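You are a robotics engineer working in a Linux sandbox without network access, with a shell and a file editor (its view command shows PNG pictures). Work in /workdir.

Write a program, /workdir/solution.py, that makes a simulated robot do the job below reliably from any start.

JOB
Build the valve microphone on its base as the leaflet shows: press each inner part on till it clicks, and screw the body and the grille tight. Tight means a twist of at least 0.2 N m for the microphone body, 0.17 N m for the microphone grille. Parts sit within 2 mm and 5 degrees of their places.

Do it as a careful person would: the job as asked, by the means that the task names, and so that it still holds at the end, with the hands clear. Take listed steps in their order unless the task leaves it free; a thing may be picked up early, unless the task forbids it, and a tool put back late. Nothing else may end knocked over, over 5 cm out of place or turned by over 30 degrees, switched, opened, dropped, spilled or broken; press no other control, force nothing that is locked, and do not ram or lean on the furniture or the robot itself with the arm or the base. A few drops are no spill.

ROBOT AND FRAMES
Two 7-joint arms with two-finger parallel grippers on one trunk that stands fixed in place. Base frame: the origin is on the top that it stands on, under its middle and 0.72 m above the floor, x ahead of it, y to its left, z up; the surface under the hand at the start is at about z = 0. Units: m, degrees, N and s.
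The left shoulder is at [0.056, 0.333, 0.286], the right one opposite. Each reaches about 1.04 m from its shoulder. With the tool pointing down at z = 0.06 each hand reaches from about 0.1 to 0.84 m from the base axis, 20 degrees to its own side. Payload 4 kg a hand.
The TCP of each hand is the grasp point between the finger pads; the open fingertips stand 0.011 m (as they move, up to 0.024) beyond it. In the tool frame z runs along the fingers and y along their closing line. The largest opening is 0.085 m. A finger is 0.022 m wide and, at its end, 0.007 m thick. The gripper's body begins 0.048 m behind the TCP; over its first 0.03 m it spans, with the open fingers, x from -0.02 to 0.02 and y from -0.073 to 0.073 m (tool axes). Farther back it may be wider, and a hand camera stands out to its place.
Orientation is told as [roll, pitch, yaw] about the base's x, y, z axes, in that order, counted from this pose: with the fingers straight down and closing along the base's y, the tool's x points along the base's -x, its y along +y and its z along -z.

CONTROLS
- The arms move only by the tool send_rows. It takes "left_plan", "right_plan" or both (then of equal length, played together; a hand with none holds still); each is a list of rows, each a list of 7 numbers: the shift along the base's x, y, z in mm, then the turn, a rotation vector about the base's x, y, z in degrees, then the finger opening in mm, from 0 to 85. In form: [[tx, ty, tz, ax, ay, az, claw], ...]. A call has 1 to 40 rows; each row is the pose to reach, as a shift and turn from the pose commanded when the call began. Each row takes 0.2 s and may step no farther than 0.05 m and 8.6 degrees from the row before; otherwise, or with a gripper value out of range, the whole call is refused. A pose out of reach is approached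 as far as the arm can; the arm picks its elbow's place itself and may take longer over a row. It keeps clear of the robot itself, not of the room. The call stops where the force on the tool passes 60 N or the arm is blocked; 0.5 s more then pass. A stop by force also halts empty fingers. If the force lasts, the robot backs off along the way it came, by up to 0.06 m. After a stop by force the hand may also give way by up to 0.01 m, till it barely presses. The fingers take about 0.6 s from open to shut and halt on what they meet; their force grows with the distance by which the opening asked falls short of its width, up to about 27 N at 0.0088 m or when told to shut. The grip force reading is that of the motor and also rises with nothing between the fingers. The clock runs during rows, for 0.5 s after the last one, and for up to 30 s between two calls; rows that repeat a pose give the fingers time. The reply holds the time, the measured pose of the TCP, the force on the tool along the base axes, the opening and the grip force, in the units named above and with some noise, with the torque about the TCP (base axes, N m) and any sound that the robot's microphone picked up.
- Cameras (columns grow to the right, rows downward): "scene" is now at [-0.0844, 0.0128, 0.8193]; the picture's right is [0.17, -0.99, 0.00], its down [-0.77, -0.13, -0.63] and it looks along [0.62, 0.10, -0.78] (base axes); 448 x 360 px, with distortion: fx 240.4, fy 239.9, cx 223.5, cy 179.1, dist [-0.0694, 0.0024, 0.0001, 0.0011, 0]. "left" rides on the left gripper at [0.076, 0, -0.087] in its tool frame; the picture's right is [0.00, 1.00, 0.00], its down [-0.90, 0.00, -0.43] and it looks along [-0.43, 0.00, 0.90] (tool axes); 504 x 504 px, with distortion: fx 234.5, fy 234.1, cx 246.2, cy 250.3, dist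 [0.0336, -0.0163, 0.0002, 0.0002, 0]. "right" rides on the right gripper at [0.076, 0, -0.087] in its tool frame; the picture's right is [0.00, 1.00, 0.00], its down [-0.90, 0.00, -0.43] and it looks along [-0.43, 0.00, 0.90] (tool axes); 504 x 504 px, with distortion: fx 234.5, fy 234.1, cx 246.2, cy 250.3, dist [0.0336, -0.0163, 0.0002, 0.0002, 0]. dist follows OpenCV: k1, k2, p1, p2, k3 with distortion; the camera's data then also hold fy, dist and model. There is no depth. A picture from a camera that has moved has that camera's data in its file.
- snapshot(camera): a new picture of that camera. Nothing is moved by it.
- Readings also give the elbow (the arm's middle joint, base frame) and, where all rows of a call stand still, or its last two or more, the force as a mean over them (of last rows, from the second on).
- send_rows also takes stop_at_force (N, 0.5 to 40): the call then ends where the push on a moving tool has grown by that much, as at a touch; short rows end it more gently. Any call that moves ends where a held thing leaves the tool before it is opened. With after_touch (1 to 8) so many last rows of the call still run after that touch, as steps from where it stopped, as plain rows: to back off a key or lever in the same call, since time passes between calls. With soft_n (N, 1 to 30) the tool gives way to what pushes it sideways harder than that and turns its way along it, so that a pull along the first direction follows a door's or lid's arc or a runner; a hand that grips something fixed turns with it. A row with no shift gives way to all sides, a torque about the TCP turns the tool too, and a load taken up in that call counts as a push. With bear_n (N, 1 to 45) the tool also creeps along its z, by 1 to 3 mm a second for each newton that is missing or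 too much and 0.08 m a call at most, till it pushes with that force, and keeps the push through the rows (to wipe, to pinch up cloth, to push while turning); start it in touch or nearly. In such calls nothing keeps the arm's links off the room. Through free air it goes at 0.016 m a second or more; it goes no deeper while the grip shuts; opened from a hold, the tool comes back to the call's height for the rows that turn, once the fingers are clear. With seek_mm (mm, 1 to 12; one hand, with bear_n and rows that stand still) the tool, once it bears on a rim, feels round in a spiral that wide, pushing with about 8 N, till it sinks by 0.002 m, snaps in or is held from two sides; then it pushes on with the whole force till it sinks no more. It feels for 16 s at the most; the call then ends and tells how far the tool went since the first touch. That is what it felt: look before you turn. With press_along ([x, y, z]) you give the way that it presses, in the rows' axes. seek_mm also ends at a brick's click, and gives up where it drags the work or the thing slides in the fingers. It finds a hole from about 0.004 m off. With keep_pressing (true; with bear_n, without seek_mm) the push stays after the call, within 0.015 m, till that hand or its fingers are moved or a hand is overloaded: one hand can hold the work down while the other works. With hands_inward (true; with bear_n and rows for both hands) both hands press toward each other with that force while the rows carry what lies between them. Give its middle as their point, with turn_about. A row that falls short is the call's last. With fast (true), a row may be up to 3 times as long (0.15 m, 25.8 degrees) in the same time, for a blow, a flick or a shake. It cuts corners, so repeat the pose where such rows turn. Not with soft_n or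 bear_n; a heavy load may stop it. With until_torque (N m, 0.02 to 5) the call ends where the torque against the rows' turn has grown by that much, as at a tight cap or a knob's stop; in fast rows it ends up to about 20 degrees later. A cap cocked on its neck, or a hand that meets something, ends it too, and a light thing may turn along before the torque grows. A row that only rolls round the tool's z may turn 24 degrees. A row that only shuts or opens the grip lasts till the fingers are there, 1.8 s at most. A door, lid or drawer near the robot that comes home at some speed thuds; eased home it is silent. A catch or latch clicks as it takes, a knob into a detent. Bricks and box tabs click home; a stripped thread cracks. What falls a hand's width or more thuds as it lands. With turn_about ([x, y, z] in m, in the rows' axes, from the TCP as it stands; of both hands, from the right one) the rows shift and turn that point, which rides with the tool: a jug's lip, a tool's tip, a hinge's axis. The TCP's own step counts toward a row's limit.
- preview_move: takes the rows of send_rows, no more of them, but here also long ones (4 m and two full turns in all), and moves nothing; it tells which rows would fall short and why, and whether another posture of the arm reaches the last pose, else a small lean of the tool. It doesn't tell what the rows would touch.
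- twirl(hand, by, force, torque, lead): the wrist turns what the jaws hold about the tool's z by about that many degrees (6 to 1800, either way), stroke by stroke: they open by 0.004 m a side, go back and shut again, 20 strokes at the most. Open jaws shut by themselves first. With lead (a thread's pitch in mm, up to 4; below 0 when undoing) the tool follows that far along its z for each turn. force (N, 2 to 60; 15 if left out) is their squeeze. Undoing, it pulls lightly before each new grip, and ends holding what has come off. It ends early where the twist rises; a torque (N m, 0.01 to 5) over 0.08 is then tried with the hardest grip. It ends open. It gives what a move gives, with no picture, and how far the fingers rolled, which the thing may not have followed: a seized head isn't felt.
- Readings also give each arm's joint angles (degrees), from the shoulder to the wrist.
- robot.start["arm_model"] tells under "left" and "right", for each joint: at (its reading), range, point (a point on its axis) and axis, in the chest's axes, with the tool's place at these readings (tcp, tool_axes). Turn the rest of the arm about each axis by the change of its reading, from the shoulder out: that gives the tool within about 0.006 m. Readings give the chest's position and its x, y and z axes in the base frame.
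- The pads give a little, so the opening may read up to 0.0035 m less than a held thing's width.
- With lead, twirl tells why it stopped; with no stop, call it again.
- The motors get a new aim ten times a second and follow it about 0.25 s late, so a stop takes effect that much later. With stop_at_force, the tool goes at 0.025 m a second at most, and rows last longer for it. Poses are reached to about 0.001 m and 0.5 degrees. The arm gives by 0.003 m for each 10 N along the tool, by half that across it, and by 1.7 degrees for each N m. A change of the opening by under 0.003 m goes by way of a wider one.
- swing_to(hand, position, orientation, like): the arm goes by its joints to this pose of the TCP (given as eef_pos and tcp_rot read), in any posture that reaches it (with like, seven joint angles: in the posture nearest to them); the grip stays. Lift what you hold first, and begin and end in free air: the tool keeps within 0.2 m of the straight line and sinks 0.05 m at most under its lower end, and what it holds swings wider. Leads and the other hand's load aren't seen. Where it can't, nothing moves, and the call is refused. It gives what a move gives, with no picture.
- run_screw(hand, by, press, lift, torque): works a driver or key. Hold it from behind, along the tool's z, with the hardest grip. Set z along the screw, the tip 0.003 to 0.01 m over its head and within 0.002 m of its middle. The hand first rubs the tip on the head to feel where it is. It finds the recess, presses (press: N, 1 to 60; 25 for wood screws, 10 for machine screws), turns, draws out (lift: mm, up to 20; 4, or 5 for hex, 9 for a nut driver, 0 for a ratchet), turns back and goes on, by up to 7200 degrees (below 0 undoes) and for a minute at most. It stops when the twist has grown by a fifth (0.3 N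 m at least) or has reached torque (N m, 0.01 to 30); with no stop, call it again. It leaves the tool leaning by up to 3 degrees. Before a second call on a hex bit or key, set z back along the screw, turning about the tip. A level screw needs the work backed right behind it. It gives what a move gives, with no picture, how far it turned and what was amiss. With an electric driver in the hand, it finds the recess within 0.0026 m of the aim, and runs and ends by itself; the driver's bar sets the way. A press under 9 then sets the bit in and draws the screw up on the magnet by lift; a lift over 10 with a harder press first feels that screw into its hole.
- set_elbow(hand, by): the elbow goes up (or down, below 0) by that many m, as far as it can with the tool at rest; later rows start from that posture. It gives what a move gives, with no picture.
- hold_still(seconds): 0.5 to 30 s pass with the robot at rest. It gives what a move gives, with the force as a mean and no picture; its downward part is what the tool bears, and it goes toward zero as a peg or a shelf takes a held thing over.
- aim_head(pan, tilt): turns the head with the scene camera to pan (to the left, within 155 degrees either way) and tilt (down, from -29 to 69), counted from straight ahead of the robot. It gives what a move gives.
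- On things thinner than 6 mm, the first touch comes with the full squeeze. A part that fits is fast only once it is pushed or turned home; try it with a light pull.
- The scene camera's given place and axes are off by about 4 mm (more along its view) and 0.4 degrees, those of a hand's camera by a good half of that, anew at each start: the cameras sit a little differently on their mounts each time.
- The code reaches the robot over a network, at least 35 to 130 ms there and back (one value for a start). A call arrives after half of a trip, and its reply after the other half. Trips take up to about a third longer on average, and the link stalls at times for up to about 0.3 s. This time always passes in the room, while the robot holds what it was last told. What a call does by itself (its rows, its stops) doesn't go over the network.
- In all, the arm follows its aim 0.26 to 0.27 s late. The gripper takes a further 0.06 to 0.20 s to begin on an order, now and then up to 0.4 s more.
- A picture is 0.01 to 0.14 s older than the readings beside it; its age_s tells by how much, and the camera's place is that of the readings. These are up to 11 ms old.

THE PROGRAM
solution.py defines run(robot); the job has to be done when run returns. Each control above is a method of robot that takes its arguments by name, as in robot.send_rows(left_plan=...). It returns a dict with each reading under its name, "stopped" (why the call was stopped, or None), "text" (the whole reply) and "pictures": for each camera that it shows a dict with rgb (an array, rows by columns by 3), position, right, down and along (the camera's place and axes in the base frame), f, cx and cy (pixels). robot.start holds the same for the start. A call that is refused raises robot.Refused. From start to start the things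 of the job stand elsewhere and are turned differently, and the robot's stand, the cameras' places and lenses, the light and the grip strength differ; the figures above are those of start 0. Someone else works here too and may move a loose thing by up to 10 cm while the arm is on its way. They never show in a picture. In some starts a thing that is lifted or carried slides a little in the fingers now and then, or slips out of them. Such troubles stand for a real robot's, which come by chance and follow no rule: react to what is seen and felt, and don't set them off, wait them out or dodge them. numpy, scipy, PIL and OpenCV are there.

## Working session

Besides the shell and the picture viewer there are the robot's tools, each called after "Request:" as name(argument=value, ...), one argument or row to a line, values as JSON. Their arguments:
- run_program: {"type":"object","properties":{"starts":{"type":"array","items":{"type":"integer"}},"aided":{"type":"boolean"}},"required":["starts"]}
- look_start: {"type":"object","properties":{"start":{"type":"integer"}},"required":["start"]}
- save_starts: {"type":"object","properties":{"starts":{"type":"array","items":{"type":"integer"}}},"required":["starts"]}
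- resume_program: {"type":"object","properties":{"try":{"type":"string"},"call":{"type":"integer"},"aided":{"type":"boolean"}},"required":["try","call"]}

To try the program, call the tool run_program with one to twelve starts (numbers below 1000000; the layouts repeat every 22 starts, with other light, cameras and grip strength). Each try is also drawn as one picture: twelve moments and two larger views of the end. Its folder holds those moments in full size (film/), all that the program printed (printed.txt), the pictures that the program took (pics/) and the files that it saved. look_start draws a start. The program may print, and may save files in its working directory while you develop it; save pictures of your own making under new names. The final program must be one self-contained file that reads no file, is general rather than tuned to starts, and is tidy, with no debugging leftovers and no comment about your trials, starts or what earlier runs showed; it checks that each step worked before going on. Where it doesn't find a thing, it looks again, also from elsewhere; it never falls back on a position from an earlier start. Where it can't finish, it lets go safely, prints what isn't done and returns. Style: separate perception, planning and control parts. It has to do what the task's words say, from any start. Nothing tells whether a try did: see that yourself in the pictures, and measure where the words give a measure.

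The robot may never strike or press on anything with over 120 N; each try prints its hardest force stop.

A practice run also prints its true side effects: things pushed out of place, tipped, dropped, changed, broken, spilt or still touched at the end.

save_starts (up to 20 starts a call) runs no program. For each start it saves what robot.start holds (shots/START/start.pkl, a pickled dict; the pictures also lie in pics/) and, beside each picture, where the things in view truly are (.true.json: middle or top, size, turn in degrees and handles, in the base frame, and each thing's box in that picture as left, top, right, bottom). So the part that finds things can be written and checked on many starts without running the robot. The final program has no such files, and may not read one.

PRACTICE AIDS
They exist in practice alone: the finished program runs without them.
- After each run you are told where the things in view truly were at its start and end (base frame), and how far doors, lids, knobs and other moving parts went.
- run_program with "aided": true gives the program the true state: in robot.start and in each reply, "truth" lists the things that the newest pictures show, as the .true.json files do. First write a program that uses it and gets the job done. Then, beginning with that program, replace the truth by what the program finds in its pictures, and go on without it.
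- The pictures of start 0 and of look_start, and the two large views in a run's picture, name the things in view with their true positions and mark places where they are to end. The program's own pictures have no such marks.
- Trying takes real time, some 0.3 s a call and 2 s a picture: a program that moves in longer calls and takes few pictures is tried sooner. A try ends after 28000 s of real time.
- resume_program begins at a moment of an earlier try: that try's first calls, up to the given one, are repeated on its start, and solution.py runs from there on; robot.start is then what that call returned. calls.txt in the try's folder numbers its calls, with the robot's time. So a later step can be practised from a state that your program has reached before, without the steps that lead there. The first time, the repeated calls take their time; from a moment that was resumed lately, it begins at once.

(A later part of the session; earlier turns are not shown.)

```bash
cd /workdir && cat src/00_head.py src/10_models.py src/15_robot.py
```

```text
"""Builds the valve microphone on its base.

The file has four parts:
  1. geometry and the models of the parts,
  2. perception: pictures -> where the parts, the base and the leaflet are,
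  3. planning: kinematics, clearance, paths, views and grasps,
  4. control: moving, gripping, pressing, screwing, and the job itself.
Lengths are in metres and angles in degrees unless a name says otherwise.
"""
import heapq
import itertools
from collections import deque
from dataclasses import dataclass, field

import cv2
import numpy as np
from scipy import ndimage
from scipy.spatial.transform import Rotation

# =====================================================================================
# Geometry
# =====================================================================================

UP = np.array([0.0, 0.0, 1.0])
TOOL_DOWN = np.diag([-1.0, 1.0, -1.0])      # the tool's axes at roll, pitch, yaw = 0


def unit(v):
    v = np.asarray(v, float)
    return v / np.maximum(np.linalg.norm(v, axis=-1, keepdims=True), 1e-12)


def length(v):
    return np.linalg.norm(v, axis=-1)


def angle_between(a, b):
    return np.degrees(np.arccos(np.clip(np.sum(unit(a) * unit(b), axis=-1), -1, 1)))


def wrap(angle):
    return (angle + 180.0) % 360.0 - 180.0


def grid(*ranges):
    """All combinations of the values, one flat array for each range."""
    return [g.ravel().astype(float) for g in np.meshgrid(*ranges, indexing="ij")]


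def heading(angle):
    """Level unit vector(s) at this angle from the base's x."""
    a = np.radians(angle)
    return np.stack([np.cos(a), np.sin(a), np.zeros_like(a)], axis=-1)


def bearing(v):
    """The angle from the base's x to a vector seen from above."""
    return np.degrees(np.arctan2(v[..., 1], v[..., 0]))


def turn(axis, angle):
    """Rotation matrix (or a stack of them) about an axis."""
    return Rotation.from_rotvec(unit(axis) * np.radians(angle)[..., None]).as_matrix()


def turn_z(angle):
    return turn(UP, angle)


def turn_y(angle):
    return turn([0.0, 1.0, 0.0], angle)


def rotation_vector(R):
    return Rotation.from_matrix(R).as_rotvec(degrees=True)


def roll_pitch_yaw(R):
    """The turns about x, y and z, in that order, that make up a rotation matrix."""
    yaw = bearing(R[:, 0])
    rest = turn_z(-yaw) @ R
    return np.r_[np.degrees(np.arctan2([-rest[1, 2], -rest[2, 0]], [rest[1, 1], rest[0, 0]])), yaw]


def frame_along(axis, hint=(0.31, 0.95, 0.0)):
    """A rotation matrix with this z axis and its y axis as near to the hint as can be."""
    z = unit(axis)
    x = np.cross(hint, z)
    x = unit(x if length(x) > 1e-3 else np.cross(UP, z))
    return np.stack([x, np.cross(z, x), z], axis=-1)


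def cylinder_gap(beside, beyond):
    """The distance to a cylinder of points that are so far outside its wall and beyond its ends."""
    return np.where((beside > 0) & (beyond > 0), np.hypot(beside, beyond), np.maximum(beside, beyond))


@dataclass
class Pose:
    """A frame: its origin p and its axes, the columns of R."""
    p: np.ndarray
    R: np.ndarray

    @property
    def axis(self):
        return self.R[..., 2]

    @property
    def tilt(self):
        return float(angle_between(self.axis, UP))

    def __matmul__(self, other):
        return Pose(self.p + (self.R @ other.p[..., None])[..., 0], self.R @ other.R)

    def __getitem__(self, index):
        return Pose(self.p[index], self.R[index])

    def inverse(self):
        back = np.swapaxes(self.R, -1, -2)
        return Pose(-(back @ self.p[..., None])[..., 0], back)

    def to_world(self, points):
        return points @ np.swapaxes(self.R, -1, -2) + self.p[..., None, :]

    def to_local(self, points):
        return (points - self.p) @ self.R

    def shifted(self, by):
        return Pose(self.p + by, self.R)

    def backed(self, distance):
        return Pose(self.p - distance * self.axis, self.R)


def standing(place):
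    return Pose(np.asarray(place, float), np.eye(3))


# =====================================================================================
# Models: the parts, as the leaflet shows them
# =====================================================================================


@dataclass(frozen=True)
class Section:
    """A stretch of a part's axis by which it can be held."""
    width: float
    low: float
    high: float
    floor: float = -1.0     # the pads have to stay above this, where the part is wider below
    yaws: tuple = tuple(range(0, 360, 15))


@dataclass(frozen=True, eq=False)
class Part:
    """A part. Its frame has its origin in the middle of its bottom and z along its axis."""
    name: str
    radius: float
    height: float
    entry: float = 0.0      # its bottom's height where it meets the rim of its seat
    seat: float = 0.0       # its bottom's height when it is home
    grip_tip: float = 0.0   # the fingertips' height above its bottom while it is mounted
    sections: tuple = ()    # the first one is held while it is mounted
    torque: float = 0.0     # the twist to screw it on with; none if it is pressed on
    round: bool = True      # if not, it has two faces, along its y, and one is to face the base's front
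    steady: bool = True     # whether it can be relied on to stand when it is set down

    @property
    def top(self):
        return self.seat + self.height

    @property
    def size(self):
        """The radius of the ball that holds it."""
        return float(np.hypot(self.radius, self.height / 2))

    @property
    def tall(self):
        return self.height > 2.5 * self.radius

    @property
    def grip_width(self):
        return self.sections[0].width

    def middle(self, pose):
        return pose.p + pose.axis * self.height / 2

    def hull(self, pose):
        """Points all over the cylinder that holds it."""
        heights = np.linspace(0.0, self.height, 2 + int(self.height / 0.025))
        ring = self.radius * heading(np.arange(0.0, 360.0, 45.0))
        return pose.to_world((ring + heights[:, None, None] * UP).reshape(-1, 3))

    def gap(self, pose, points):
        """How far points are from that cylinder; below zero inside it."""
        x, y, z = pose.to_local(points).T
        return cylinder_gap(np.hypot(x, y) - self.radius, np.maximum(-z, z - self.height))


BASE = Part("microphone base", 0.075, 0.035)
BASE_PLATE = 0.015
BADGE_RADIUS, BADGE_HEIGHT = 0.027, 0.021       # the badge on its collar marks the base's front
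TRANSFORMER = Part("output transformer", 0.015, 0.033, 0.035, 0.025, 0.0135,
                   (Section(0.030, 0.0, 0.026),))
CIRCUIT = Part("round circuit board", 0.0205, 0.020, 0.058, 0.051, 0.0125,
               (Section(0.023, 0.010, 0.020, 0.0115), Section(0.041, 0.008, 0.010)))
VALVE = Part("microphone valve", 0.0105, 0.053, 0.071, 0.065, 0.028, (Section(0.021, 0.009, 0.047),))
DAMPER = Part("valve damper", 0.0145, 0.015, 0.118, 0.106, 0.004, (Section(0.029, 0.0, 0.015),))
BODY = Part("microphone body", 0.026, 0.113, 0.035, 0.025, 0.068, (Section(0.052, 0.0, 0.103),), 0.30)
MOUNT = Part("capsule mount", 0.0205, 0.021, 0.138, 0.132, 0.0135,
             (Section(0.019, 0.012, 0.021, 0.013), Section(0.041, 0.007, 0.011)))
CAPSULE = Part("microphone capsule", 0.017, 0.048, 0.153, 0.145, 0.022,
               (Section(0.012, 0.018, 0.044, 0.015, (0, 180)), Section(0.034, 0.029, 0.033, 0.015, (90, 270))),
               round=False, steady=False)
GRILLE = Part("microphone grille", 0.026, 0.074, 0.138, 0.129, 0.039, (Section(0.052, 0.0, 0.060),), 0.26)
ORDER = (TRANSFORMER, CIRCUIT, VALVE, DAMPER, BODY, MOUNT, CAPSULE, GRILLE)

THREAD_PITCH = 0.0015
BOARD_TOP = 0.009

# The leaflet's frame: origin in the middle of the card's lower edge, x the way it faces.
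LEAFLET_WIDTH, LEAFLET_HEIGHT, LEAFLET_LEAN, LEAFLET_DEPTH = 0.42, 0.264, 0.15, 0.193


@dataclass
class World:
    """What is known of the table."""
    table: np.ndarray = None                        # the corners of its mat, anticlockwise
    leaflet: Pose = None
    places: dict = field(default_factory=dict)      # the base and the loose parts -> Pose
    front: float = None                             # the bearing of the base's badge
    mounted: list = field(default_factory=list)

    @property
    def loose(self):
        return [part for part in ORDER if part not in self.mounted]

    @property
    def missing(self):
        return [part for part in [BASE] + self.loose if part not in self.places]

    @property
    def stack_top(self):
        return max(part.top for part in [BASE] + self.mounted)


# =====================================================================================
# Models: the robot
# =====================================================================================

SIDES = ("left", "right")
OTHER = {"left": "right", "right": "left"}
MIRROR = {"left": 1.0, "right": -1.0}
SHOULDER = {side: np.array([0.06, 0.33 * MIRROR[side], 0.2858]) for side in SIDES}
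UPPER_ARM, FOREARM, WRIST_TO_TCP = 0.4208, 0.3143, 0.3095
JOINT_LOW = np.array([-160.0, -115.0, -160.0, 9.0, -160.0, -111.0, -160.0])
JOINT_HIGH = np.array([160.0, 115.0, 160.0, 140.0, 160.0, 111.0, 160.0])
FLANGE = np.diag([-1.0, -1.0, 1.0])
PARK = np.array([-75.0, 8.0, 0.0, 82.0, 0.0, 85.0, 0.0])


def forward(side, q):
    """Elbow, wrist and tool pose for joint angles q (..., 7)."""
    m = MIRROR[side]
    q = np.moveaxis(np.asarray(q, float), -1, 0)
    upper = turn_z(-m * q[0]) @ turn_y(q[1]) @ turn_z(m * q[2])
    lower = upper @ turn_y(q[3])
    R = lower @ turn_z(m * q[4]) @ turn_y(q[5]) @ turn_z(m * q[6]) @ FLANGE
    elbow = SHOULDER[side] + UPPER_ARM * upper[..., 2]
    wrist = elbow + FOREARM * lower[..., 2]
    return elbow, wrist, Pose(wrist + WRIST_TO_TCP * R[..., 2], R)


def inverse(side, tool):
    """Joint angles, elbow at its highest, for tool pose(s), and whether they are in range."""
    m = MIRROR[side]
    w = tool.p - WRIST_TO_TCP * tool.axis - SHOULDER[side]
    d = length(w)
    bend = (d ** 2 - UPPER_ARM ** 2 - FOREARM ** 2) / (2 * UPPER_ARM * FOREARM)
    lift = (d ** 2 + UPPER_ARM ** 2 - FOREARM ** 2) / (2 * UPPER_ARM * d)
    azimuth = bearing(w)
    q4 = np.degrees(np.arccos(np.clip(bend, -1, 1)))
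    q2 = angle_between(w, UP) - np.degrees(np.arccos(np.clip(lift, -1, 1)))
    M = np.swapaxes(turn_z(azimuth) @ turn_y(q2 + q4), -1, -2) @ tool.R @ FLANGE
    q5 = np.degrees(np.arctan2(M[..., 1, 2], M[..., 0, 2]))
    q6 = np.degrees(np.arccos(np.clip(M[..., 2, 2], -1, 1)))
    q7 = np.degrees(np.arctan2(M[..., 2, 1], -M[..., 2, 0]))
    flip = np.abs(q5) > 100
    q = np.stack([-m * azimuth, q2, np.zeros_like(q2), q4, m * wrap(q5 + 180 * flip),
                  np.where(flip, -q6, q6), m * wrap(q7 + 180 * flip)], axis=-1)
    return q, np.all((q > JOINT_LOW) & (q < JOINT_HIGH), axis=-1)


def leaning_tool(side, point, lean):
    """The tool at a point, leaning away from the shoulder, its camera on the far side."""
    return Pose(point, turn_z(bearing(SHOULDER[side] - point)) @ turn_y(lean) @ TOOL_DOWN)


WIDE_OPEN = 0.085
CAMERA_AT = np.array([0.0757, 0.0, -0.087])
CAMERA_AXES = turn_y(-25.5) @ turn_z(90.0)      # right, down, along in the tool's frame
TRUNK = (((0.0, 0.0, 0.0), (0.0, 0.0, 0.09), 0.053), ((0.065, 0.0, 0.075), (-0.14, 0.0, 0.075), 0.042),
         ((0.0, 0.0, 0.08), (-0.075, 0.0, 0.68), 0.036))
HEAD = ((-0.09, 0.0, 0.66), (-0.1, 0.0, 0.92), 0.09)


def finger_reach(opening):
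    """How far the fingertips stand beyond the TCP."""
    return float(np.interp(opening, [0.0, 0.03, 0.052, 0.07, 0.085],
                           [0.0241, 0.0237, 0.0205, 0.016, 0.0109]))


def hand_balls(opening, shuts_to=None):
    """Balls (x, y, z, radius) in the tool's frame that cover the hand."""
    tip, y = finger_reach(opening if shuts_to is None else shuts_to), opening / 2
    finger = [(x, y + out, tip, 0.0) for x in (-0.011, 0.011) for out in (0.0, 0.007)]
    finger += [(x, y + 0.004, tip - back, 0.004) for x in (-0.007, 0.0, 0.007)
               for back in (0.004, 0.012)]
    finger += [(x, y + 0.007, tip - 0.024, 0.007) for x in (-0.005, 0.005)]
    finger += [(0.0, y + 0.013, tip - 0.038, 0.013), (0.0, y + 0.017, tip - 0.056, 0.017),
               (0.0, min(y + 0.02, 0.054), -0.066, 0.021), (0.0, 0.018, -0.07, 0.022)]
    finger += [(x, 0.018, -0.044, 0.013) for x in (-0.008, 0.008)]
    rest = [(0.0, 0.0, -0.10, 0.041), (0.0, 0.0, -0.14, 0.045), (0.0, 0.0, -0.19, 0.05),
            (0.0, 0.0, -0.25, 0.052), (0.076, 0.0, -0.095, 0.024), (0.05, 0.0, -0.115, 0.02)]
    return np.concatenate([finger, np.array(finger) * [1, -1, 1, 1], rest])


def hand_height(tools, opening):
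    """The height of the hand's lowest point for each of these tool poses."""
    balls = hand_balls(opening)
    return tools.p[:, 2] + (tools.R[:, 2] @ balls[:, :3].T - balls[:, 3]).min(axis=1)


def gripper_solids(opening):
    """The corners, in the tool's frame, of convex solids that cover what its camera sees of the gripper."""
    def slab(x, y0, y1, z):
        return [(side * x, y, z) for side in (-1, 1) for y in (y0, y1)]

    tip, y = finger_reach(opening), opening / 2 - 0.003
    finger = np.array(slab(0.013, y, y + 0.013, tip + 0.002) + slab(0.013, y, y + 0.03, tip - 0.04))
    links = np.array(slab(0.021, y, y + 0.036, tip - 0.036) + slab(0.021, 0.008, 0.075, -0.064))
    palm = np.array(slab(0.02, -0.03, 0.03, -0.045) + slab(0.038, -0.045, 0.045, -0.075))
    return [finger, finger * [1, -1, 1], links, links * [1, -1, 1], palm]


def load_balls(part, hold):
    """Balls that cover a part held with the tool at the pose hold in the part's frame."""
    points = part.hull(hold.inverse())
    return np.c_[points, np.zeros(len(points))]


def robot_rods(parked):
    """(start, end, radius) of the trunk, the shoulders' posts and the arms that are parked."""
    rods = [*TRUNK] + [(SHOULDER[side] * [1, 1, 0], SHOULDER[side] + 0.05 * UP, 0.052) for side in SIDES]
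    for side in parked:
        elbow, wrist, tool = forward(side, PARK)
        rods += [(SHOULDER[side], elbow, 0.07), (elbow, wrist, 0.07), (wrist, tool.p, 0.10)]
    return rods


class Obstacles:
    """All that one arm has to keep clear of: cylinders, and the leaflet as a prism."""

    def __init__(self, world, side, without=()):
        rods = robot_rods([OTHER[side]]) + [HEAD]
        for part, pose in world.places.items():
            if part in without:
                continue
            if part is BASE:
                rods.append((pose.p, pose.p + BASE_PLATE * UP, BASE.radius))
                rods.append((pose.p, pose.p + world.stack_top * UP, BODY.radius))
            else:
                rods.append((pose.p, pose.p + part.height * pose.axis, part.radius))
        self.start, end, self.radius = (np.array(column, float) for column in zip(*rods))
        self.axis, self.length = unit(end - self.start), length(end - self.start)
        self.leaflet = world.leaflet

    def distance(self, points):
        flat = points.reshape(-1, 3)
        along = flat @ self.axis.T - np.sum(self.start * self.axis, axis=1)
        square = (np.sum(flat ** 2, axis=1)[:, None] - 2 * flat @ self.start.T
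                  + np.sum(self.start ** 2, axis=1))
        beside = np.sqrt(np.maximum(square - along ** 2, 0.0)) - self.radius
        gaps = cylinder_gap(beside, np.maximum(-along, along - self.length)).min(axis=1)
        if self.leaflet is not None:
            x, y, z = self.leaflet.to_local(flat).T
            front = unit([LEAFLET_HEIGHT, LEAFLET_LEAN])
            back = unit([-LEAFLET_HEIGHT, LEAFLET_DEPTH - LEAFLET_LEAN])
            faces = [front[0] * x + front[1] * z, back[0] * (x + LEAFLET_DEPTH) + back[1] * z,
                     np.abs(y) - LEAFLET_WIDTH / 2, z - LEAFLET_HEIGHT]
            gaps = np.minimum(gaps, np.max(faces, axis=0) - 0.005)
        return gaps.reshape(points.shape[:-1])

    def clearance(self, side, q, balls):
        """For postures q (n, 7): the least gap to any obstacle, and the lowest point's height."""
        elbow, wrist, tool = forward(side, q)
        upper = [SHOULDER[side] + share * (elbow - SHOULDER[side]) for share in (0.45, 0.65, 0.85)]
        lower = [elbow + share * (wrist - elbow) for share in (0.0, 0.25, 0.5, 0.75, 1.0)]
        points = np.concatenate([tool.to_world(balls[:, :3]), np.stack(upper + lower, axis=1)], axis=1)
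        radii = np.r_[balls[:, 3], 0.055, 0.055, 0.06, 0.065, 0.06, 0.055, 0.052, 0.052]
        return (self.distance(points) - radii).min(axis=1), (points[..., 2] - radii).min(axis=1)

    def in_sight(self, eye, point, width):
        line = np.linspace(eye, point + 0.03 * unit(eye - point), 25)
        return bool(np.all(self.distance(line) > width * np.linspace(0.0, 1.0, 25)))
```

```bash
cd /workdir && cat src/20_looks.py src/22_views.py
```

```text
# =====================================================================================
# Perception: what things look like
# =====================================================================================

# A colour is the mean of log(R, G, B), log(R/G) and log(B/G), each less that of the table's mat.
# A material is a mixture of blobs: (weight, the three means, the three spreads), all in hundredths.
PALETTE = {
    "mat": [(85, -4, 0, 0, 20, 1.3, 1.3), (12, -55, 1, 0, 25, 2, 2), (3, -110, 1, 1, 30, 2.5, 2.5)],
    "wood": [(82, 10, 24, -28, 20, 2.5, 4), (18, -45, 27, -29, 36, 3, 5)],
    "paper": [(70, 22, 10, 1, 19, 2, 2), (30, -35, 9, -1, 32, 3, 3)],
    "dark": [(54, -158, 11, 6, 64, 18, 20), (46, -98, 7, 7, 23, 3, 3)],
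    "slate": [(92, -75, 8, 8, 27, 2, 3), (8, -114, 6, 7, 41, 4, 4)],
    "blue": [(36, -68, -6, 29, 56, 6, 7), (27, -105, -19, 45, 51, 7, 8), (19, -83, 1, 9, 43, 7, 8),
             (17, -47, -29, 54, 17, 6, 4)],
    "white": [(40, 22, 7, 1, 27, 4, 4), (39, -52, 6, -5, 44, 6, 12), (21, -92, -8, -7, 37, 13, 28)],
    "green": [(52, -56, -11, -25, 38, 21, 17), (27, -71, -48, -40, 26, 12, 7), (11, -11, -1, -5, 25, 7, 6),
              (10, -157, -37, -44, 40, 23, 13)],
    "anode": [(65, -83, 6, -4, 36, 5, 4), (25, -90, 8, 7, 30, 4, 5), (10, -76, 14, -10, 49, 9, 13)],
    "steel": [(56, -18, 9, 7, 37, 3, 3), (38, -64, 7, 0, 43, 6, 7), (7, 56, 3, 11, 15, 3, 3)],
    "nickel": [(100, -18, 7, -1, 36, 3, 3)],
    "red": [(42, -42, 105, -10, 21, 6, 3), (29, -47, 76, -4, 33, 22, 4), (29, -131, 104, -16, 38, 21, 8)],
    "beige": [(52, -52, 11, -12, 30, 5, 5), (28, 14, 12, -7, 27, 2, 3), (20, -106, 19, -25, 41, 4, 6)],
    "brass": [(53, -66, 24, -67, 33, 6, 19), (30, -102, 34, -89, 31, 6, 15), (18, -47, 15, -29, 40, 5, 10)],
    "orange": [(41, -45, 60, -79, 32, 4, 13), (29, -24, 53, -52, 24, 4, 11), (16, -115, 76, -111, 30, 10, 24),
               (14, -36, 42, -32, 47, 8, 10)],
    "mesh": [(81, -61, 3, -1, 30, 4, 3), (19, -56, 20, -16, 30, 6, 10)],
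}
MATERIALS = list(PALETTE)
UNKNOWN = -1
COMMONNESS = np.array([{"mat": 0.7, "wood": 0.12, "paper": 0.05, "dark": 0.05}.get(name, 0.01)
                       for name in MATERIALS], np.float32)


def likelihoods(colours):
    """How likely these colours (3, rows, columns) are for each material."""
    result = np.zeros((len(MATERIALS),) + colours.shape[1:], np.float32)
    for plane, blobs in zip(result, PALETTE.values()):
        for blob in np.array(blobs, np.float32) / 100:
            square = np.sum(((colours - blob[1:4, None, None]) / blob[4:, None, None]) ** 2, axis=0)
            plane += blob[0] / blob[4:].prod() * np.exp(-0.5 * np.minimum(square, 80))
    return result + 0.05


class Lathe:
    """A turned solid. Its outline runs outward, up and inward through (radius mm, height mm, material).

    A shiny face has a second material, or None: what it looks like while the part lies.
    """

    def __init__(self, *outline, at=Pose(np.zeros(3), np.eye(3))):
        self.at = at
        self.corners = np.array([corner[:2] for corner in outline], float) / 1000
        looks = [[UNKNOWN if name is None else MATERIALS.index(name) for name in corner[2:] or [None]]
                 for corner in outline[1:]]
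        self.materials = {lying: np.array([look[-1 if lying else 0] for look in looks]) for lying in (False, True)}
        self.spans = np.diff(self.corners, axis=0)
        self.normals = unit(self.spans[:, ::-1] * [1, -1])

    def lowest(self, poses):
        """The height of its lowest point when its part has these poses."""
        frames = poses @ self.at
        rise = frames.axis[..., 2:]
        heights = rise * self.corners[:, 1] - np.sqrt(np.maximum(1 - rise ** 2, 0.0)) * self.corners[:, 0]
        return frames.p[..., 2] + heights.min(axis=-1)

    def cast(self, eye, rays, lying):
        """How far each ray goes till it meets the solid, and the material that it meets."""
        o, d = self.at.to_local(eye), (rays @ self.at.R)[:, None]
        (r0, z0), (dr, dz) = self.corners[:-1].T, self.spans.T
        rise, slope = r0 * dz + (o[2] - z0) * dr, d[..., 2] * dr
        a = dz ** 2 * np.sum(d[..., :2] ** 2, axis=-1) - slope ** 2
        b = dz ** 2 * (d[..., :2] @ o[:2]) - rise * slope
        root = np.sqrt(np.maximum(b ** 2 - a * (dz ** 2 * (o[:2] @ o[:2]) - rise ** 2), 0.0))
        t = np.stack([-b - root, -b + root]) / np.where(a == 0, 1e-30, a)
        r, z = np.hypot(o[0] + t * d[..., 0], o[1] + t * d[..., 1]) - r0, o[2] + t * d[..., 2] - z0
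        share = np.clip((r * dr + z * dz) / (dr ** 2 + dz ** 2), 0.0, 1.0)
        t = np.where(np.hypot(r - share * dr, z - share * dz) < 1e-5, t, np.inf).min(axis=0)
        return t.min(axis=1), self.materials[lying][t.argmin(axis=1)]

    def edges(self, eye, spacing, lying):
        """Points and directions along its rims and outlines as seen from the eye, hidden ones too."""
        o = self.at.to_local(eye)
        away, azimuth = np.hypot(o[0], o[1]) + 1e-9, bearing(o)
        # A face is turned to the eye where its normal's radial part * cos(angle from the eye) > limit.
        limit = (np.sum(self.normals * self.corners[:-1], axis=1) - self.normals[:, 1] * o[2]) / away
        materials = self.materials[lying]
        points, directions = [], []
        for i, (r, z) in enumerate(self.corners[:-1]):
            if r > 0:
                angles = np.linspace(0.0, 360.0, int(2 * np.pi * r / spacing) + 4, endpoint=False)
                below, above = (self.normals[j, 0] * np.cos(np.radians(angles)) > limit[j] for j in (i - 1, i))
                marked = (UNKNOWN != materials[i - 1] != materials[i] != UNKNOWN
                          or self.normals[i - 1] @ self.normals[i] < 0.6)
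                angles = azimuth + angles[(below != above) | (below & marked)]
                points.append(r * heading(angles) + z * UP)
                directions.append(heading(angles + 90))
            if abs(limit[i]) < self.normals[i, 0]:
                count = int(length(self.spans[i]) / spacing) + 1
                line = self.corners[i] + (np.arange(count)[:, None] + 0.5) / count * self.spans[i]
                for sign in (1, -1):
                    out = heading(azimuth + sign * np.degrees(np.arccos(limit[i] / self.normals[i, 0])))
                    points.append(line[:, :1] * out + line[:, 1:] * UP)
                    directions.append(np.tile(unit(self.spans[i] @ [out, UP]), (count, 1)))
        return self.at.to_world(np.concatenate(points)), np.concatenate(directions) @ self.at.R.T


SHAPES = {
    BASE: [Lathe((0, 0), (74.9, 0), (74.9, 11.2, "dark"), (45, 11.2, "slate"), (0, 11.2))],
    TRANSFORMER: [Lathe((0, 0), (14.8, 0, "blue"), (14.8, 14, "blue"), (14.8, 19, "white"), (14.8, 25.5, "blue"),
                        (4.8, 25.5, "blue"), (4.8, 31.8, "white"), (0, 31.8, "white"))],
    CIRCUIT: [Lathe((0, 8.3), (5, 8.3), (5, 0, "dark"), (8.5, 0, "dark"), (8.5, 8.3, "dark"), (20.5, 8.3, "green"),
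                    (20.5, 9.8, "green"), (11.4, 9.8, "green"), (11.4, 19.7, "white"), (7.2, 19.7, "white"),
                    (7.2, 9.8, "white"), (0, 9.8, "green"))],
    VALVE: [Lathe((0, 0), (6, 0), (6, 17, "anode"), (9.2, 17, "anode"), (9.2, 17.6), (6.7, 17.6, "beige"),
                  (6.7, 39, "anode"), (9.2, 39, "anode"), (9.2, 43.8, "anode"), (9.7, 43.8), (9.7, 49.5),
                  (8.7, 51.5, "steel", None), (0, 51.8, "steel", None))],
    DAMPER: [Lathe((3.8, 12), (10.6, 12, "red"), (10.6, 0, "red"), (14.5, 0, "red"), (14.5, 13.6, "red"),
                   (3.8, 13.6, "red"), (3.8, 12, "red"))],
    BODY: [Lathe((22, 0), (26, 0, "beige"), (26, 103, "beige"), (22, 103, "beige"), (22, 113, "brass"),
                 (18, 113, "beige"), (18, 103, "beige"), (22, 103, "beige"), (22, 0, "beige"))],
    MOUNT: [Lathe((0, 0), (17.5, 0, "orange"), (17.5, 6, "orange"), (20.4, 6, "orange"), (20.4, 9.8, "orange"),
                  (9.5, 9.8, "orange"), (9.5, 21, "orange"), (5, 21, "orange"), (5, 11, "orange"),
                  (0, 11, "orange"))],
    CAPSULE: [Lathe((0, 0), (4, 0, "steel", None), (4, 9, "steel", None), (6.6, 9, "white"),
                    (6.6, 14.5, "white"), (0, 14.5, "white")),
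              Lathe((0, -6), (13, -6), (16.9, -6, "brass"), (16.9, 6, "brass"), (13, 6, "brass"), (0, 6),
                    at=Pose(0.031 * UP, turn([1.0, 0.0, 0.0], 90.0)))],
    GRILLE: [Lathe((0, 0), (25.9, 0, "mesh", None), (25.9, 17, "mesh", "nickel"), (25.9, 65, "mesh", "steel"),
                   (23.9, 70.5, "mesh", "steel"), (14, 73, "steel", None), (0, 74, "steel", None))],
}


@dataclass(frozen=True)
class Telltale:
    """What gives a part away in a picture."""
    materials: tuple
    least_blob: float       # a fainter blob of these materials is not worth a closer look
    usual_score: float      # what its shape scores where it is in plain view


TELLTALES = {       # those that are the least likely to be mistaken come first
    BASE: Telltale(("slate",), 0.16, 1.0),
    BODY: Telltale(("beige",), 0.36, 1.05),
    GRILLE: Telltale(("mesh", "steel"), 0.28, 0.95),
    DAMPER: Telltale(("red",), 0.42, 1.3),
    MOUNT: Telltale(("orange",), 0.38, 1.1),
    TRANSFORMER: Telltale(("blue",), 0.38, 1.0),
    CIRCUIT: Telltale(("green",), 0.29, 0.95),
    CAPSULE: Telltale(("brass",), 0.25, 0.95),
    VALVE: Telltale(("anode", "steel"), 0.27, 0.8),
}


def lowest(part, poses):
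    return np.min([lathe.lowest(poses) for lathe in SHAPES[part]], axis=0)


def cast(part, eye, rays, lying=False):
    depths, materials = zip(*(lathe.cast(eye, rays, lying) for lathe in SHAPES[part]))
    return np.min(depths, axis=0), np.choose(np.argmin(depths, axis=0), materials)


# =====================================================================================
# Perception: pictures
# =====================================================================================

CUBE = np.array(list(itertools.product((-1.0, 0.0, 1.0), repeat=3)))


def sample(image, pixels):
    """The image's values at pixels (..., 2); nothing outside of it."""
    flat = np.ascontiguousarray(pixels, np.float32).reshape(-1, pixels.shape[-2], 2)
    return cv2.remap(image, flat, None, cv2.INTER_LINEAR).reshape(pixels.shape[:-1] + image.shape[2:])


@dataclass
class Camera:
    """A pinhole camera; its frame's axes are the picture's right, down and along."""
    pose: Pose
    focal: np.ndarray
    centre: np.ndarray
    size: tuple

    def project(self, points):
        local = self.pose.to_local(points)
        return local[..., :2] / np.maximum(local[..., 2:], 1e-4) * self.focal + self.centre

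    def on_table(self, pixels, height=0.0):
        """Where the rays through these pixels come down to a height."""
        rays = np.c_[(pixels - self.centre) / self.focal, np.ones(len(pixels))] @ self.pose.R.T
        return self.pose.p + rays * (height - self.pose.p[2]) / np.minimum(rays[:, 2:], -1e-3)

    def silhouette(self, solids):
        """The pixels covered by convex solids, each given by its corners."""
        mask = np.zeros(self.size[::-1], np.uint8)
        for corners in solids:
            ahead = corners[self.pose.to_local(corners)[:, 2] > 0.005]
            if len(ahead):
                outline = cv2.convexHull(np.float32(self.project(ahead)))
                cv2.fillConvexPoly(mask, np.round(outline * 4).astype(np.int32), 1, shift=2)
        return mask > 0


def mat_colour(colours):
    """The colour of the table's grey-green mat among these colours (n, 3); None if it is scarce."""
    light, red, blue = colours.T
    likely = colours[(light > 4.1) & (np.abs(red + 0.015) < 0.095) & (np.abs(blue + 0.145) < 0.105)]
    if len(likely) < 200:
        return None
    counts, reds, blues = np.histogram2d(likely[:, 1], likely[:, 2], 20)
    i, j = np.unravel_index(ndimage.gaussian_filter(counts, 1.0).argmax(), counts.shape)
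    middle = np.array([0.0, reds[i:i + 2].mean(), blues[j:j + 2].mean()])
    return np.median(likely[length(likely[:, 1:] - middle[1:]) < 0.035], axis=0)


def edge_field(rgb):
    """For each pixel (cos 2a, sin 2a) of the edge's normal, scaled by its share of the strongest edge near."""
    opponents = np.float32([[1 / 3, 1, -0.35], [1 / 3, -1, -0.35], [1 / 3, 0, 0.7]])
    smooth = cv2.transform(cv2.GaussianBlur(rgb, (0, 0), 0.9), opponents.T)
    gx, gy = (cv2.Scharr(smooth, -1, *order, scale=1 / 32) for order in ((1, 0), (0, 1)))
    xx, yy, xy = (np.einsum("ijk,ijk->ij", a, b) for a, b in ((gx, gx), (gy, gy), (gx, gy)))
    strongest = cv2.GaussianBlur(cv2.dilate(xx + yy, np.ones((5, 5))), (0, 0), 1.0)
    return np.dstack([xx - yy, 2 * xy]) / (strongest + (1.0 + 0.012 * smooth[..., 0]) ** 2)[..., None]


class View:
    """A picture made ready for matching: its edges and, for each material, the evidence from -1 to 1."""

    def __init__(self, picture, side, pose, covers, mat_colours):
        """side and pose are the camera's; covers are solids whose pixels tell nothing;
        mat_colours are the mat's colours in this camera's pictures so far, and get this one's added."""
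        self.side = side
        self.camera = camera = Camera(pose, np.array([picture["f"], picture["fy"]]),
                                      np.array([picture["cx"], picture["cy"]]), picture["rgb"].shape[1::-1])
        lens = np.c_[np.diag(np.r_[camera.focal, 1.0])[:, :2], np.r_[camera.centre, 1.0]]
        maps = cv2.initUndistortRectifyMap(lens, np.array(picture["dist"], float), None, lens,
                                           camera.size, cv2.CV_32FC1)
        rgb = cv2.remap(np.float32(picture["rgb"]), *maps, cv2.INTER_CUBIC, borderMode=cv2.BORDER_REPLICATE)
        logs = np.log(np.maximum(cv2.GaussianBlur(rgb, (0, 0), 0.7), 0.0) + 8.0)
        colours = np.stack([logs.mean(axis=2), logs[..., 0] - logs[..., 1], logs[..., 2] - logs[..., 1]])

        self.open = np.pad(~camera.silhouette(covers)[2:-2, 2:-2], 2)
        own = mat_colour(colours[:, self.open].T[::7])
        mat_colours += [] if own is None else [own]
        mat = np.median(mat_colours or [(4.9, 0.0, -0.14)], axis=0)
        if own is not None and length(own[1:] - mat[1:]) < 0.03:
            mat = own
        self.colours = colours - np.float32(mat)[:, None, None]
        chances = likelihoods(self.colours)
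        overall = np.tensordot(COMMONNESS, chances, 1) + 0.2
        self.evidence = np.uint8(128.5 + 127 * self.open * (chances - overall) / (chances + overall))
        likeliest = np.argmax(COMMONNESS[:, None, None] * chances, axis=0)
        likeliest[(likeliest == MATERIALS.index("mat")) & (rgb[..., 0] > 248)] = MATERIALS.index("paper")
        self.labels = np.where(self.open & (overall > 0.5), likeliest, UNKNOWN).astype(np.int8)
        self.edges = edge_field(rgb) * self.open[..., None]

    def evidence_at(self, materials, pixels):
        """The evidence for one material at each pixel."""
        width, height = self.camera.size
        inside = np.clip(pixels, 0, (width - 1, height - 1))
        inside[..., 1] += materials * height
< truncated lines 264-279 >
...================================================================
# Perception: matching shapes to pictures
# =====================================================================================


class Template:
    """Points on, around and along the edges of a part, as a view shows it in about this pose."""
    RAYS = 23

    def __init__(self, part, pose, view):
        eye, middle = pose.to_local(view.camera.pose.p), part.height / 2 * UP
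        steps = np.linspace(-1.25, 1.25, self.RAYS) * part.size
        targets = middle + np.stack(grid(steps, steps), axis=-1) @ frame_along(middle - eye)[:, :2].T
        rays = unit(targets - eye)
        lying = 45 < pose.tilt < 135
        depth, materials = cast(part, eye, rays, lying)
        missed = np.isinf(depth)
        apart, nearest = ndimage.distance_transform_edt(missed.reshape(self.RAYS, -1), return_indices=True)
        materials = materials.reshape(self.RAYS, -1)[tuple(nearest)].ravel()
        inside, around = ~missed & (materials != UNKNOWN), missed & (apart.ravel() < 2.3)

        edges = [lathe.edges(eye, part.size / 8, lying) for lathe in SHAPES[part]]
        rims, ways = map(np.concatenate, zip(*edges))
        seen = cast(part, eye, unit(rims - eye))[0] > length(rims - eye) - 0.001
        rims, ahead = rims[seen], rims[seen] + 1e-4 * ways[seen]
        du, dv = unit(view.camera.project(pose.to_world(ahead)) - view.camera.project(pose.to_world(rims))).T
        normals = np.c_[dv ** 2 - du ** 2, -2 * du * dv]
        weights = 1 / (np.mean(np.maximum(normals @ normals.T, 0) ** 2, axis=1) + 0.1)      # rare directions count more

        self.view, self.count = view, len(rims)
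        self.points = np.float32(np.concatenate([rims, eye + depth[inside, None] * rays[inside], targets[around]]))
        self.normals = np.float32(normals * weights[:, None] / weights.sum())
        self.materials = np.r_[materials[inside], materials[around]]
        self.weights = np.r_[np.full(inside.sum(), 0.45 / inside.sum()), np.full(around.sum(), -0.2 / around.sum())]

    def scores(self, poses):
        """How well the picture bears out each of these poses: about 1 for a match, under 0.4 for none."""
        camera = self.view.camera
        seen = camera.pose.inverse() @ poses
        local = np.float32(seen.R) @ self.points.T + np.float32(seen.p)[..., None]
        depth = np.maximum(local[:, 2], 1e-4)
        pixels = np.stack([local[:, i] / depth * np.float32(camera.focal[i]) + np.float32(camera.centre[i])
                           for i in (0, 1)], axis=-1)
        edges = sample(self.view.edges, pixels[:, :self.count]).reshape(len(pixels), -1) @ self.normals.ravel()
        return edges + self.view.evidence_at(self.materials, pixels[:, self.count:]) @ self.weights


def climb(score, spreads, rounds, samples):
    """The numbers near zero that score best, found by moving and shrinking a cloud of tries."""
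    random, mean, shape = np.random.default_rng(0), np.zeros(len(spreads)), np.eye(len(spreads))
    for _ in range(rounds):
        tries = mean + np.r_[0 * mean[None], random.normal(size=(samples, len(mean)))] @ shape.T
        best = tries[np.argsort(-score(tries * spreads))[:samples // 8]]
        scatter = (best - mean).T @ (best - mean) / len(best)
        shape = np.linalg.cholesky(0.85 * scatter + 0.15 * shape @ shape.T)
        mean = np.average(best, axis=0, weights=np.arange(len(best), 0, -1))
    return mean * spreads


def unsteadiness(part, R):
    """How unlikely the part is to rest turned this way, as a share of a match's score."""
    tilt = angle_between(R[..., 2], UP)
    if not part.round:      # on the edge of its disc, it comes to lie at a lesser tilt
        tilt = tilt * (1.4 - 0.4 * np.abs(R[..., 2, 1]))
    if part.tall:
        return np.interp(tilt, (0, 5, 25, 55, 75, 90, 105, 125, 160, 180),
                         (0.0, 0.08, 0.7, 0.7, 0.12, 0.0, 0.12, 0.7, 0.7, 0.2))
    return np.interp(tilt, (0, 5, 95, 120), (0.0, 0.04, 0.04, 0.07))


def doubt(part, poses, floor):
    """What is taken off a match's score because the part would be unsteady, sunk in the table or over the floor."""
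    if part is BASE:
        return 0.0
    bottom = lowest(part, poses)
    return unsteadiness(part, poses.R) + 40 * np.abs(bottom - np.clip(bottom, -0.001, floor + 0.001))


@dataclass
class Match:
    part: Part
    pose: Pose
    scores: np.ndarray      # one for each view
    score: float            # their mean, less the doubt

    @property
    def middle(self):
        return self.part.middle(self.pose)

    def overlaps(self, other):
        """Whether the two parts could not both be where they are seen."""
        return min(self.part.gap(self.pose, other.middle), other.part.gap(other.pose, self.middle)) < 0.003

    def stands_free(self, view):
        """Whether a view shows mostly the mat or a board around it."""
        hull = self.part.hull(self.pose)
        wide = view.camera.silhouette([hull + 0.5 * self.part.radius * unit(hull - self.middle)])
        around = wide & ~view.camera.silhouette([hull]) & view.open
        return view.where("mat", "wood")[around].sum() > 0.55 * around.sum()


def refine(part, pose, views, shift, lift=0.0, tilt=0.0, spin=0.0, floor=BASE_PLATE, rounds=8, samples=120):
    """The best match near a pose. The part may shift level, lift, tilt and spin by about so much.

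    floor is the height of the highest thing that it may rest on.
    """
    templates = [Template(part, pose, view) for view in views]
    middle = part.middle(pose)

    def moved(changes):
        R = pose.R @ Rotation.from_rotvec(changes[:, 3:], degrees=True).as_matrix()
        return Pose(middle + changes[:, :3] - R[..., 2] * part.height / 2, R)

    def score(changes):
        poses = moved(changes)
        return np.mean([template.scores(poses) for template in templates], axis=0) - doubt(part, poses, floor)

    spreads = np.array([shift, shift, lift, tilt, tilt, 0.0 if part.round else spin])
    free = np.eye(6)[spreads > 0]
    best = moved(climb(lambda x: score(x @ free), free @ spreads, rounds, samples)[None] @ free)
    scores = np.array([template.scores(best)[0] for template in templates]) / TELLTALES[part].usual_score
    return Match(part, best[0], scores, float(scores.mean() - doubt(part, best[0], floor)))


def resting(part, R, middle, view, floor=0.0):
    """The part turned by R, resting on a floor, with its middle on the view's line to this point."""
    height = floor - lowest(part, Pose(-R[:, 2] * part.height / 2, R))
    place = view.camera.on_table(view.camera.project(middle[None]), height)[0]
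    return Pose(place - R[:, 2] * part.height / 2, R)


def match_upright(part, middle, views, reach, floors=(0.0,)):
    """The best match with the part standing on one of the floors, its middle within reach of this one."""
    yaws = (0.0,) if part.round else (0.0, 45.0, 90.0, 135.0)
    matches = []
    for floor in floors:
        rough = [refine(part, resting(part, turn_z(yaw), middle, views[-1], floor), views, reach, spin=15, rounds=5)
                 for yaw in yaws]
        matches.append(refine(part, max(rough, key=lambda m: m.score).pose, views, 0.0015, spin=5))
    return max(matches, key=lambda m: m.score)


def match_any_way(part, middle, views, reach, floors):
    """The best match with the part turned any way, its middle within reach of this one."""
    rings = ((0, 1), (25, 5), (55, 8), (90, 12), (125, 8), (155, 5), (180, 1))
    turns = [turn_z(360.0 * k / count) @ turn_y(float(tilt)) @ turn_z(spin) for tilt, count in rings
             for k in range(count) for spin in ((0.0,) if part.round else (0.0, 45.0, 90.0, 135.0))]
    poses = [resting(part, R, middle, views[-1], floors[0] + 0.002) for R in turns if unsteadiness(part, R) < 0.3]
    matches = [refine(part, pose, views, reach, 0.003, floor=max(floors), rounds=4, samples=56) for pose in poses]
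    for keep, shift, angle in ((6, 0.003, 12), (3, 0.0015, 6), (1, 0.001, 3)):
        matches = [refine(part, match.pose, views, shift, shift, angle, 1.5 * angle, max(floors))
                   for match in sorted(matches, key=lambda m: -m.score)[:keep]]
    return matches[0]


def likely_places(part, view, table, hidden):
    """Points over the table where a view shows blobs of the part's size and colours, the best first."""
    cell = max(0.003, part.radius / 8)
    x, y = (np.arange(low, high, cell) for low, high in zip(table.min(axis=0), table.max(axis=0)))
    points = np.stack(grid(x, y, part.height / 2), axis=-1).reshape(len(x), len(y), 3)
    colour = np.max([view.evidence[MATERIALS.index(name)] for name in TELLTALES[part].materials], axis=0)
    thing = view.open & view.camera.silhouette([table_points(table)]) & ~view.where("mat", "wood", "slate")
    value = (0.6 * np.maximum(colour / 127 - 1, 0) + 0.5 * thing) * ~hidden
    plan = sample(np.float32(value), view.camera.project(points))
    size = np.sqrt(part.radius * part.size) / cell
    blobs = cv2.GaussianBlur(plan, (0, 0), 0.5 * size) - cv2.GaussianBlur(plan, (0, 0), 1.5 * size)
    peaks = (blobs > TELLTALES[part].least_blob) & (blobs == ndimage.maximum_filter(blobs, int(2 * size)))
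    found = points[peaks][np.argsort(-blobs[peaks])]
    return found[depth_within(table, found) > 0.0]


def depth_within(outline, points):
    """How far points lie inside a convex outline (n, 2) that runs anticlockwise."""
    inward = unit(np.roll(outline, -1, axis=0) - outline)[:, ::-1] * [-1, 1]
    return np.min(points[..., :2] @ inward.T - np.sum(outline * inward, axis=1), axis=-1)


def table_points(table, spacing=0.05):
    """Points all over the table's mat, its corners among them."""
    along, across = table[1] - table[0], table[3] - table[0]
    a, b = grid(*(np.linspace(0.0, 1.0, 2 + int(length(side) / spacing)) for side in (along, across)))
    return np.c_[table[0] + a[:, None] * along + b[:, None] * across, np.zeros(len(a))]


def find_table(views):
    """The outline of the table's mat in the head camera's views; None if they show none."""
    corners = []
    for view in views:
        mat = cv2.morphologyEx(np.uint8(view.where("mat")), cv2.MORPH_OPEN, np.ones((5, 5)))
        _, pieces, statistics, _ = cv2.connectedComponentsWithStats(mat)
        large = 1 + np.flatnonzero(statistics[1:, cv2.CC_STAT_AREA] > 1500)
        corners += [view.camera.on_table(np.argwhere(np.isin(pieces, large))[:, ::-1])[:, :2]]
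    corners = np.float32(np.concatenate(corners))
    if not len(corners):
        return None
    return np.float64(cv2.convexHull(cv2.boxPoints(cv2.minAreaRect(corners * 1000)))[:, 0]) / 1000


def leaflet_solids(pose):
    """The corners of the card, of the plate that it stands on and of its two props."""
    half, top = LEAFLET_WIDTH / 2, np.array([-LEAFLET_LEAN, 0.0, LEAFLET_HEIGHT])
    sides, rear = np.array([[0.0, -half, 0.0], [0.0, half, 0.0]]), np.array([-LEAFLET_DEPTH, 0.0, 0.0])
    props = [0.64 * side + [0 * top, 0.6 * top, 0.9 * rear] for side in sides]
    return [pose.to_world(solid) for solid in (np.r_[sides, sides + top], np.r_[sides, sides + rear], *props)]


def match_leaflet(views, table):
    """The leaflet's pose, and the share of it that looks right in these views."""
    values = []
    for view in views:
        over_table = view.camera.silhouette([table_points(table)])
        value = np.select([view.where("paper"), view.where("mat", "wood"), over_table], [1.0, -1.0, 0.4], -0.4)
        values.append(np.float32(value * view.open))

    def pose(place):
        return Pose(np.r_[place[:2], 0.0] + heading(place[2]) * LEAFLET_LEAN / 2, turn_z(place[2]))

    def covered(place):
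        solids = leaflet_solids(pose(place))
        return np.concatenate([value[view.camera.silhouette(solids)] for view, value in zip(views, values)])

    def improved(place, spreads, rounds):
        return place + climb(lambda changes: np.array([covered(place + change).sum() for change in changes]),
                             np.array(spreads), rounds, 40)

    middles = table_points(table, 0.04) + LEAFLET_HEIGHT / 3 * UP
    paper = sum(sample(cv2.blur(np.float32(view.where("paper")), (41, 41)), view.camera.project(middles))
                for view in views)
    places = [improved(np.r_[middles[paper.argmax(), :2], yaw], (0.04, 0.04, 12.0), 4) for yaw in range(0, 360, 30)]
    places = [improved(place, (0.015, 0.015, 5.0), 8) for place in sorted(places, key=lambda p: -covered(p).sum())[:4]]
    best = max(places, key=lambda place: covered(place).sum())
    return pose(best), float(np.sum(covered(best) > 0) / max(np.sum(covered(best) != 0), 1))


def match_base(view, table, leaflet):
    """The base anywhere in a view; None if it shows none."""
    places = likely_places(BASE, view, table, view.camera.silhouette(leaflet_solids(leaflet)))
    matches = [match_upright(BASE, place, [view], 0.015) for place in places[:5]]
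    return max((match for match in matches if match.score > 0.65), key=lambda match: match.score, default=None)


def badge_bearing(view, base):
    """The bearing from the base's axis at which a view shows its teal badge; None if it does not."""
    angles = bearing(view.sight(base.p)) + np.arange(-70.0, 71.0)
    heights = BADGE_HEIGHT + np.linspace(-0.003, 0.003, 7)
    pixels = view.camera.project(base.p + BADGE_RADIUS * heading(angles) + heights[:, None, None] * UP)
    red, blue = (sample(plane, pixels) for plane in view.colours[1:])
    teal = np.max(np.maximum(-red, 0.0) * (np.abs(blue - 0.07) < 0.12), axis=0)
    near = np.abs(angles - angles[teal.argmax()]) < 15
    return np.average(angles[near], weights=teal[near]) if teal.max() > 0.07 else None


def base_from_size(view, place):
    """Where a view shows the base near a place, with its distance taken from its size in the picture."""
    along = unit(view.sight(place.p))
    rough = [refine(BASE, place.shifted(nearer * along), [view], 0.001, 0.002, rounds=5)
             for nearer in np.linspace(-0.012, 0.012, 7)]
    return refine(BASE, max(rough, key=lambda match: match.score).pose, [view], 0.0006, 0.002).pose.p


def fit_mount(views, places):
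    """The correction of a camera's pose that brings the places where its views show the base together.

    Also gives the base's place, and how far off the worst view remains.
    """
    rows, values = [], []
    for view, place in zip(views, places):
        R, sight = view.camera.pose.R, view.sight(place)
        weights = frame_along(sight).T * [[1.0], [1.0], [0.3]]
        rows.append(weights @ np.c_[-R, np.cross(sight, np.eye(3)) @ R, np.eye(3)[:, :2]])
        values.append(weights @ place)
    priors = np.eye(8)[:6] * 0.00015 / np.array([0.002, 0.002, 0.0045, 0.0035, 0.0035, 0.0035])[:, None]
    A, b = np.concatenate(rows + [priors]), np.concatenate(values + [np.zeros(6)])
    x = np.linalg.lstsq(A, b, rcond=None)[0]
    return Pose(x[:3], Rotation.from_rotvec(x[3:6]).as_matrix()), np.r_[x[6:], 0.0], np.abs(A @ x - b).max()
```

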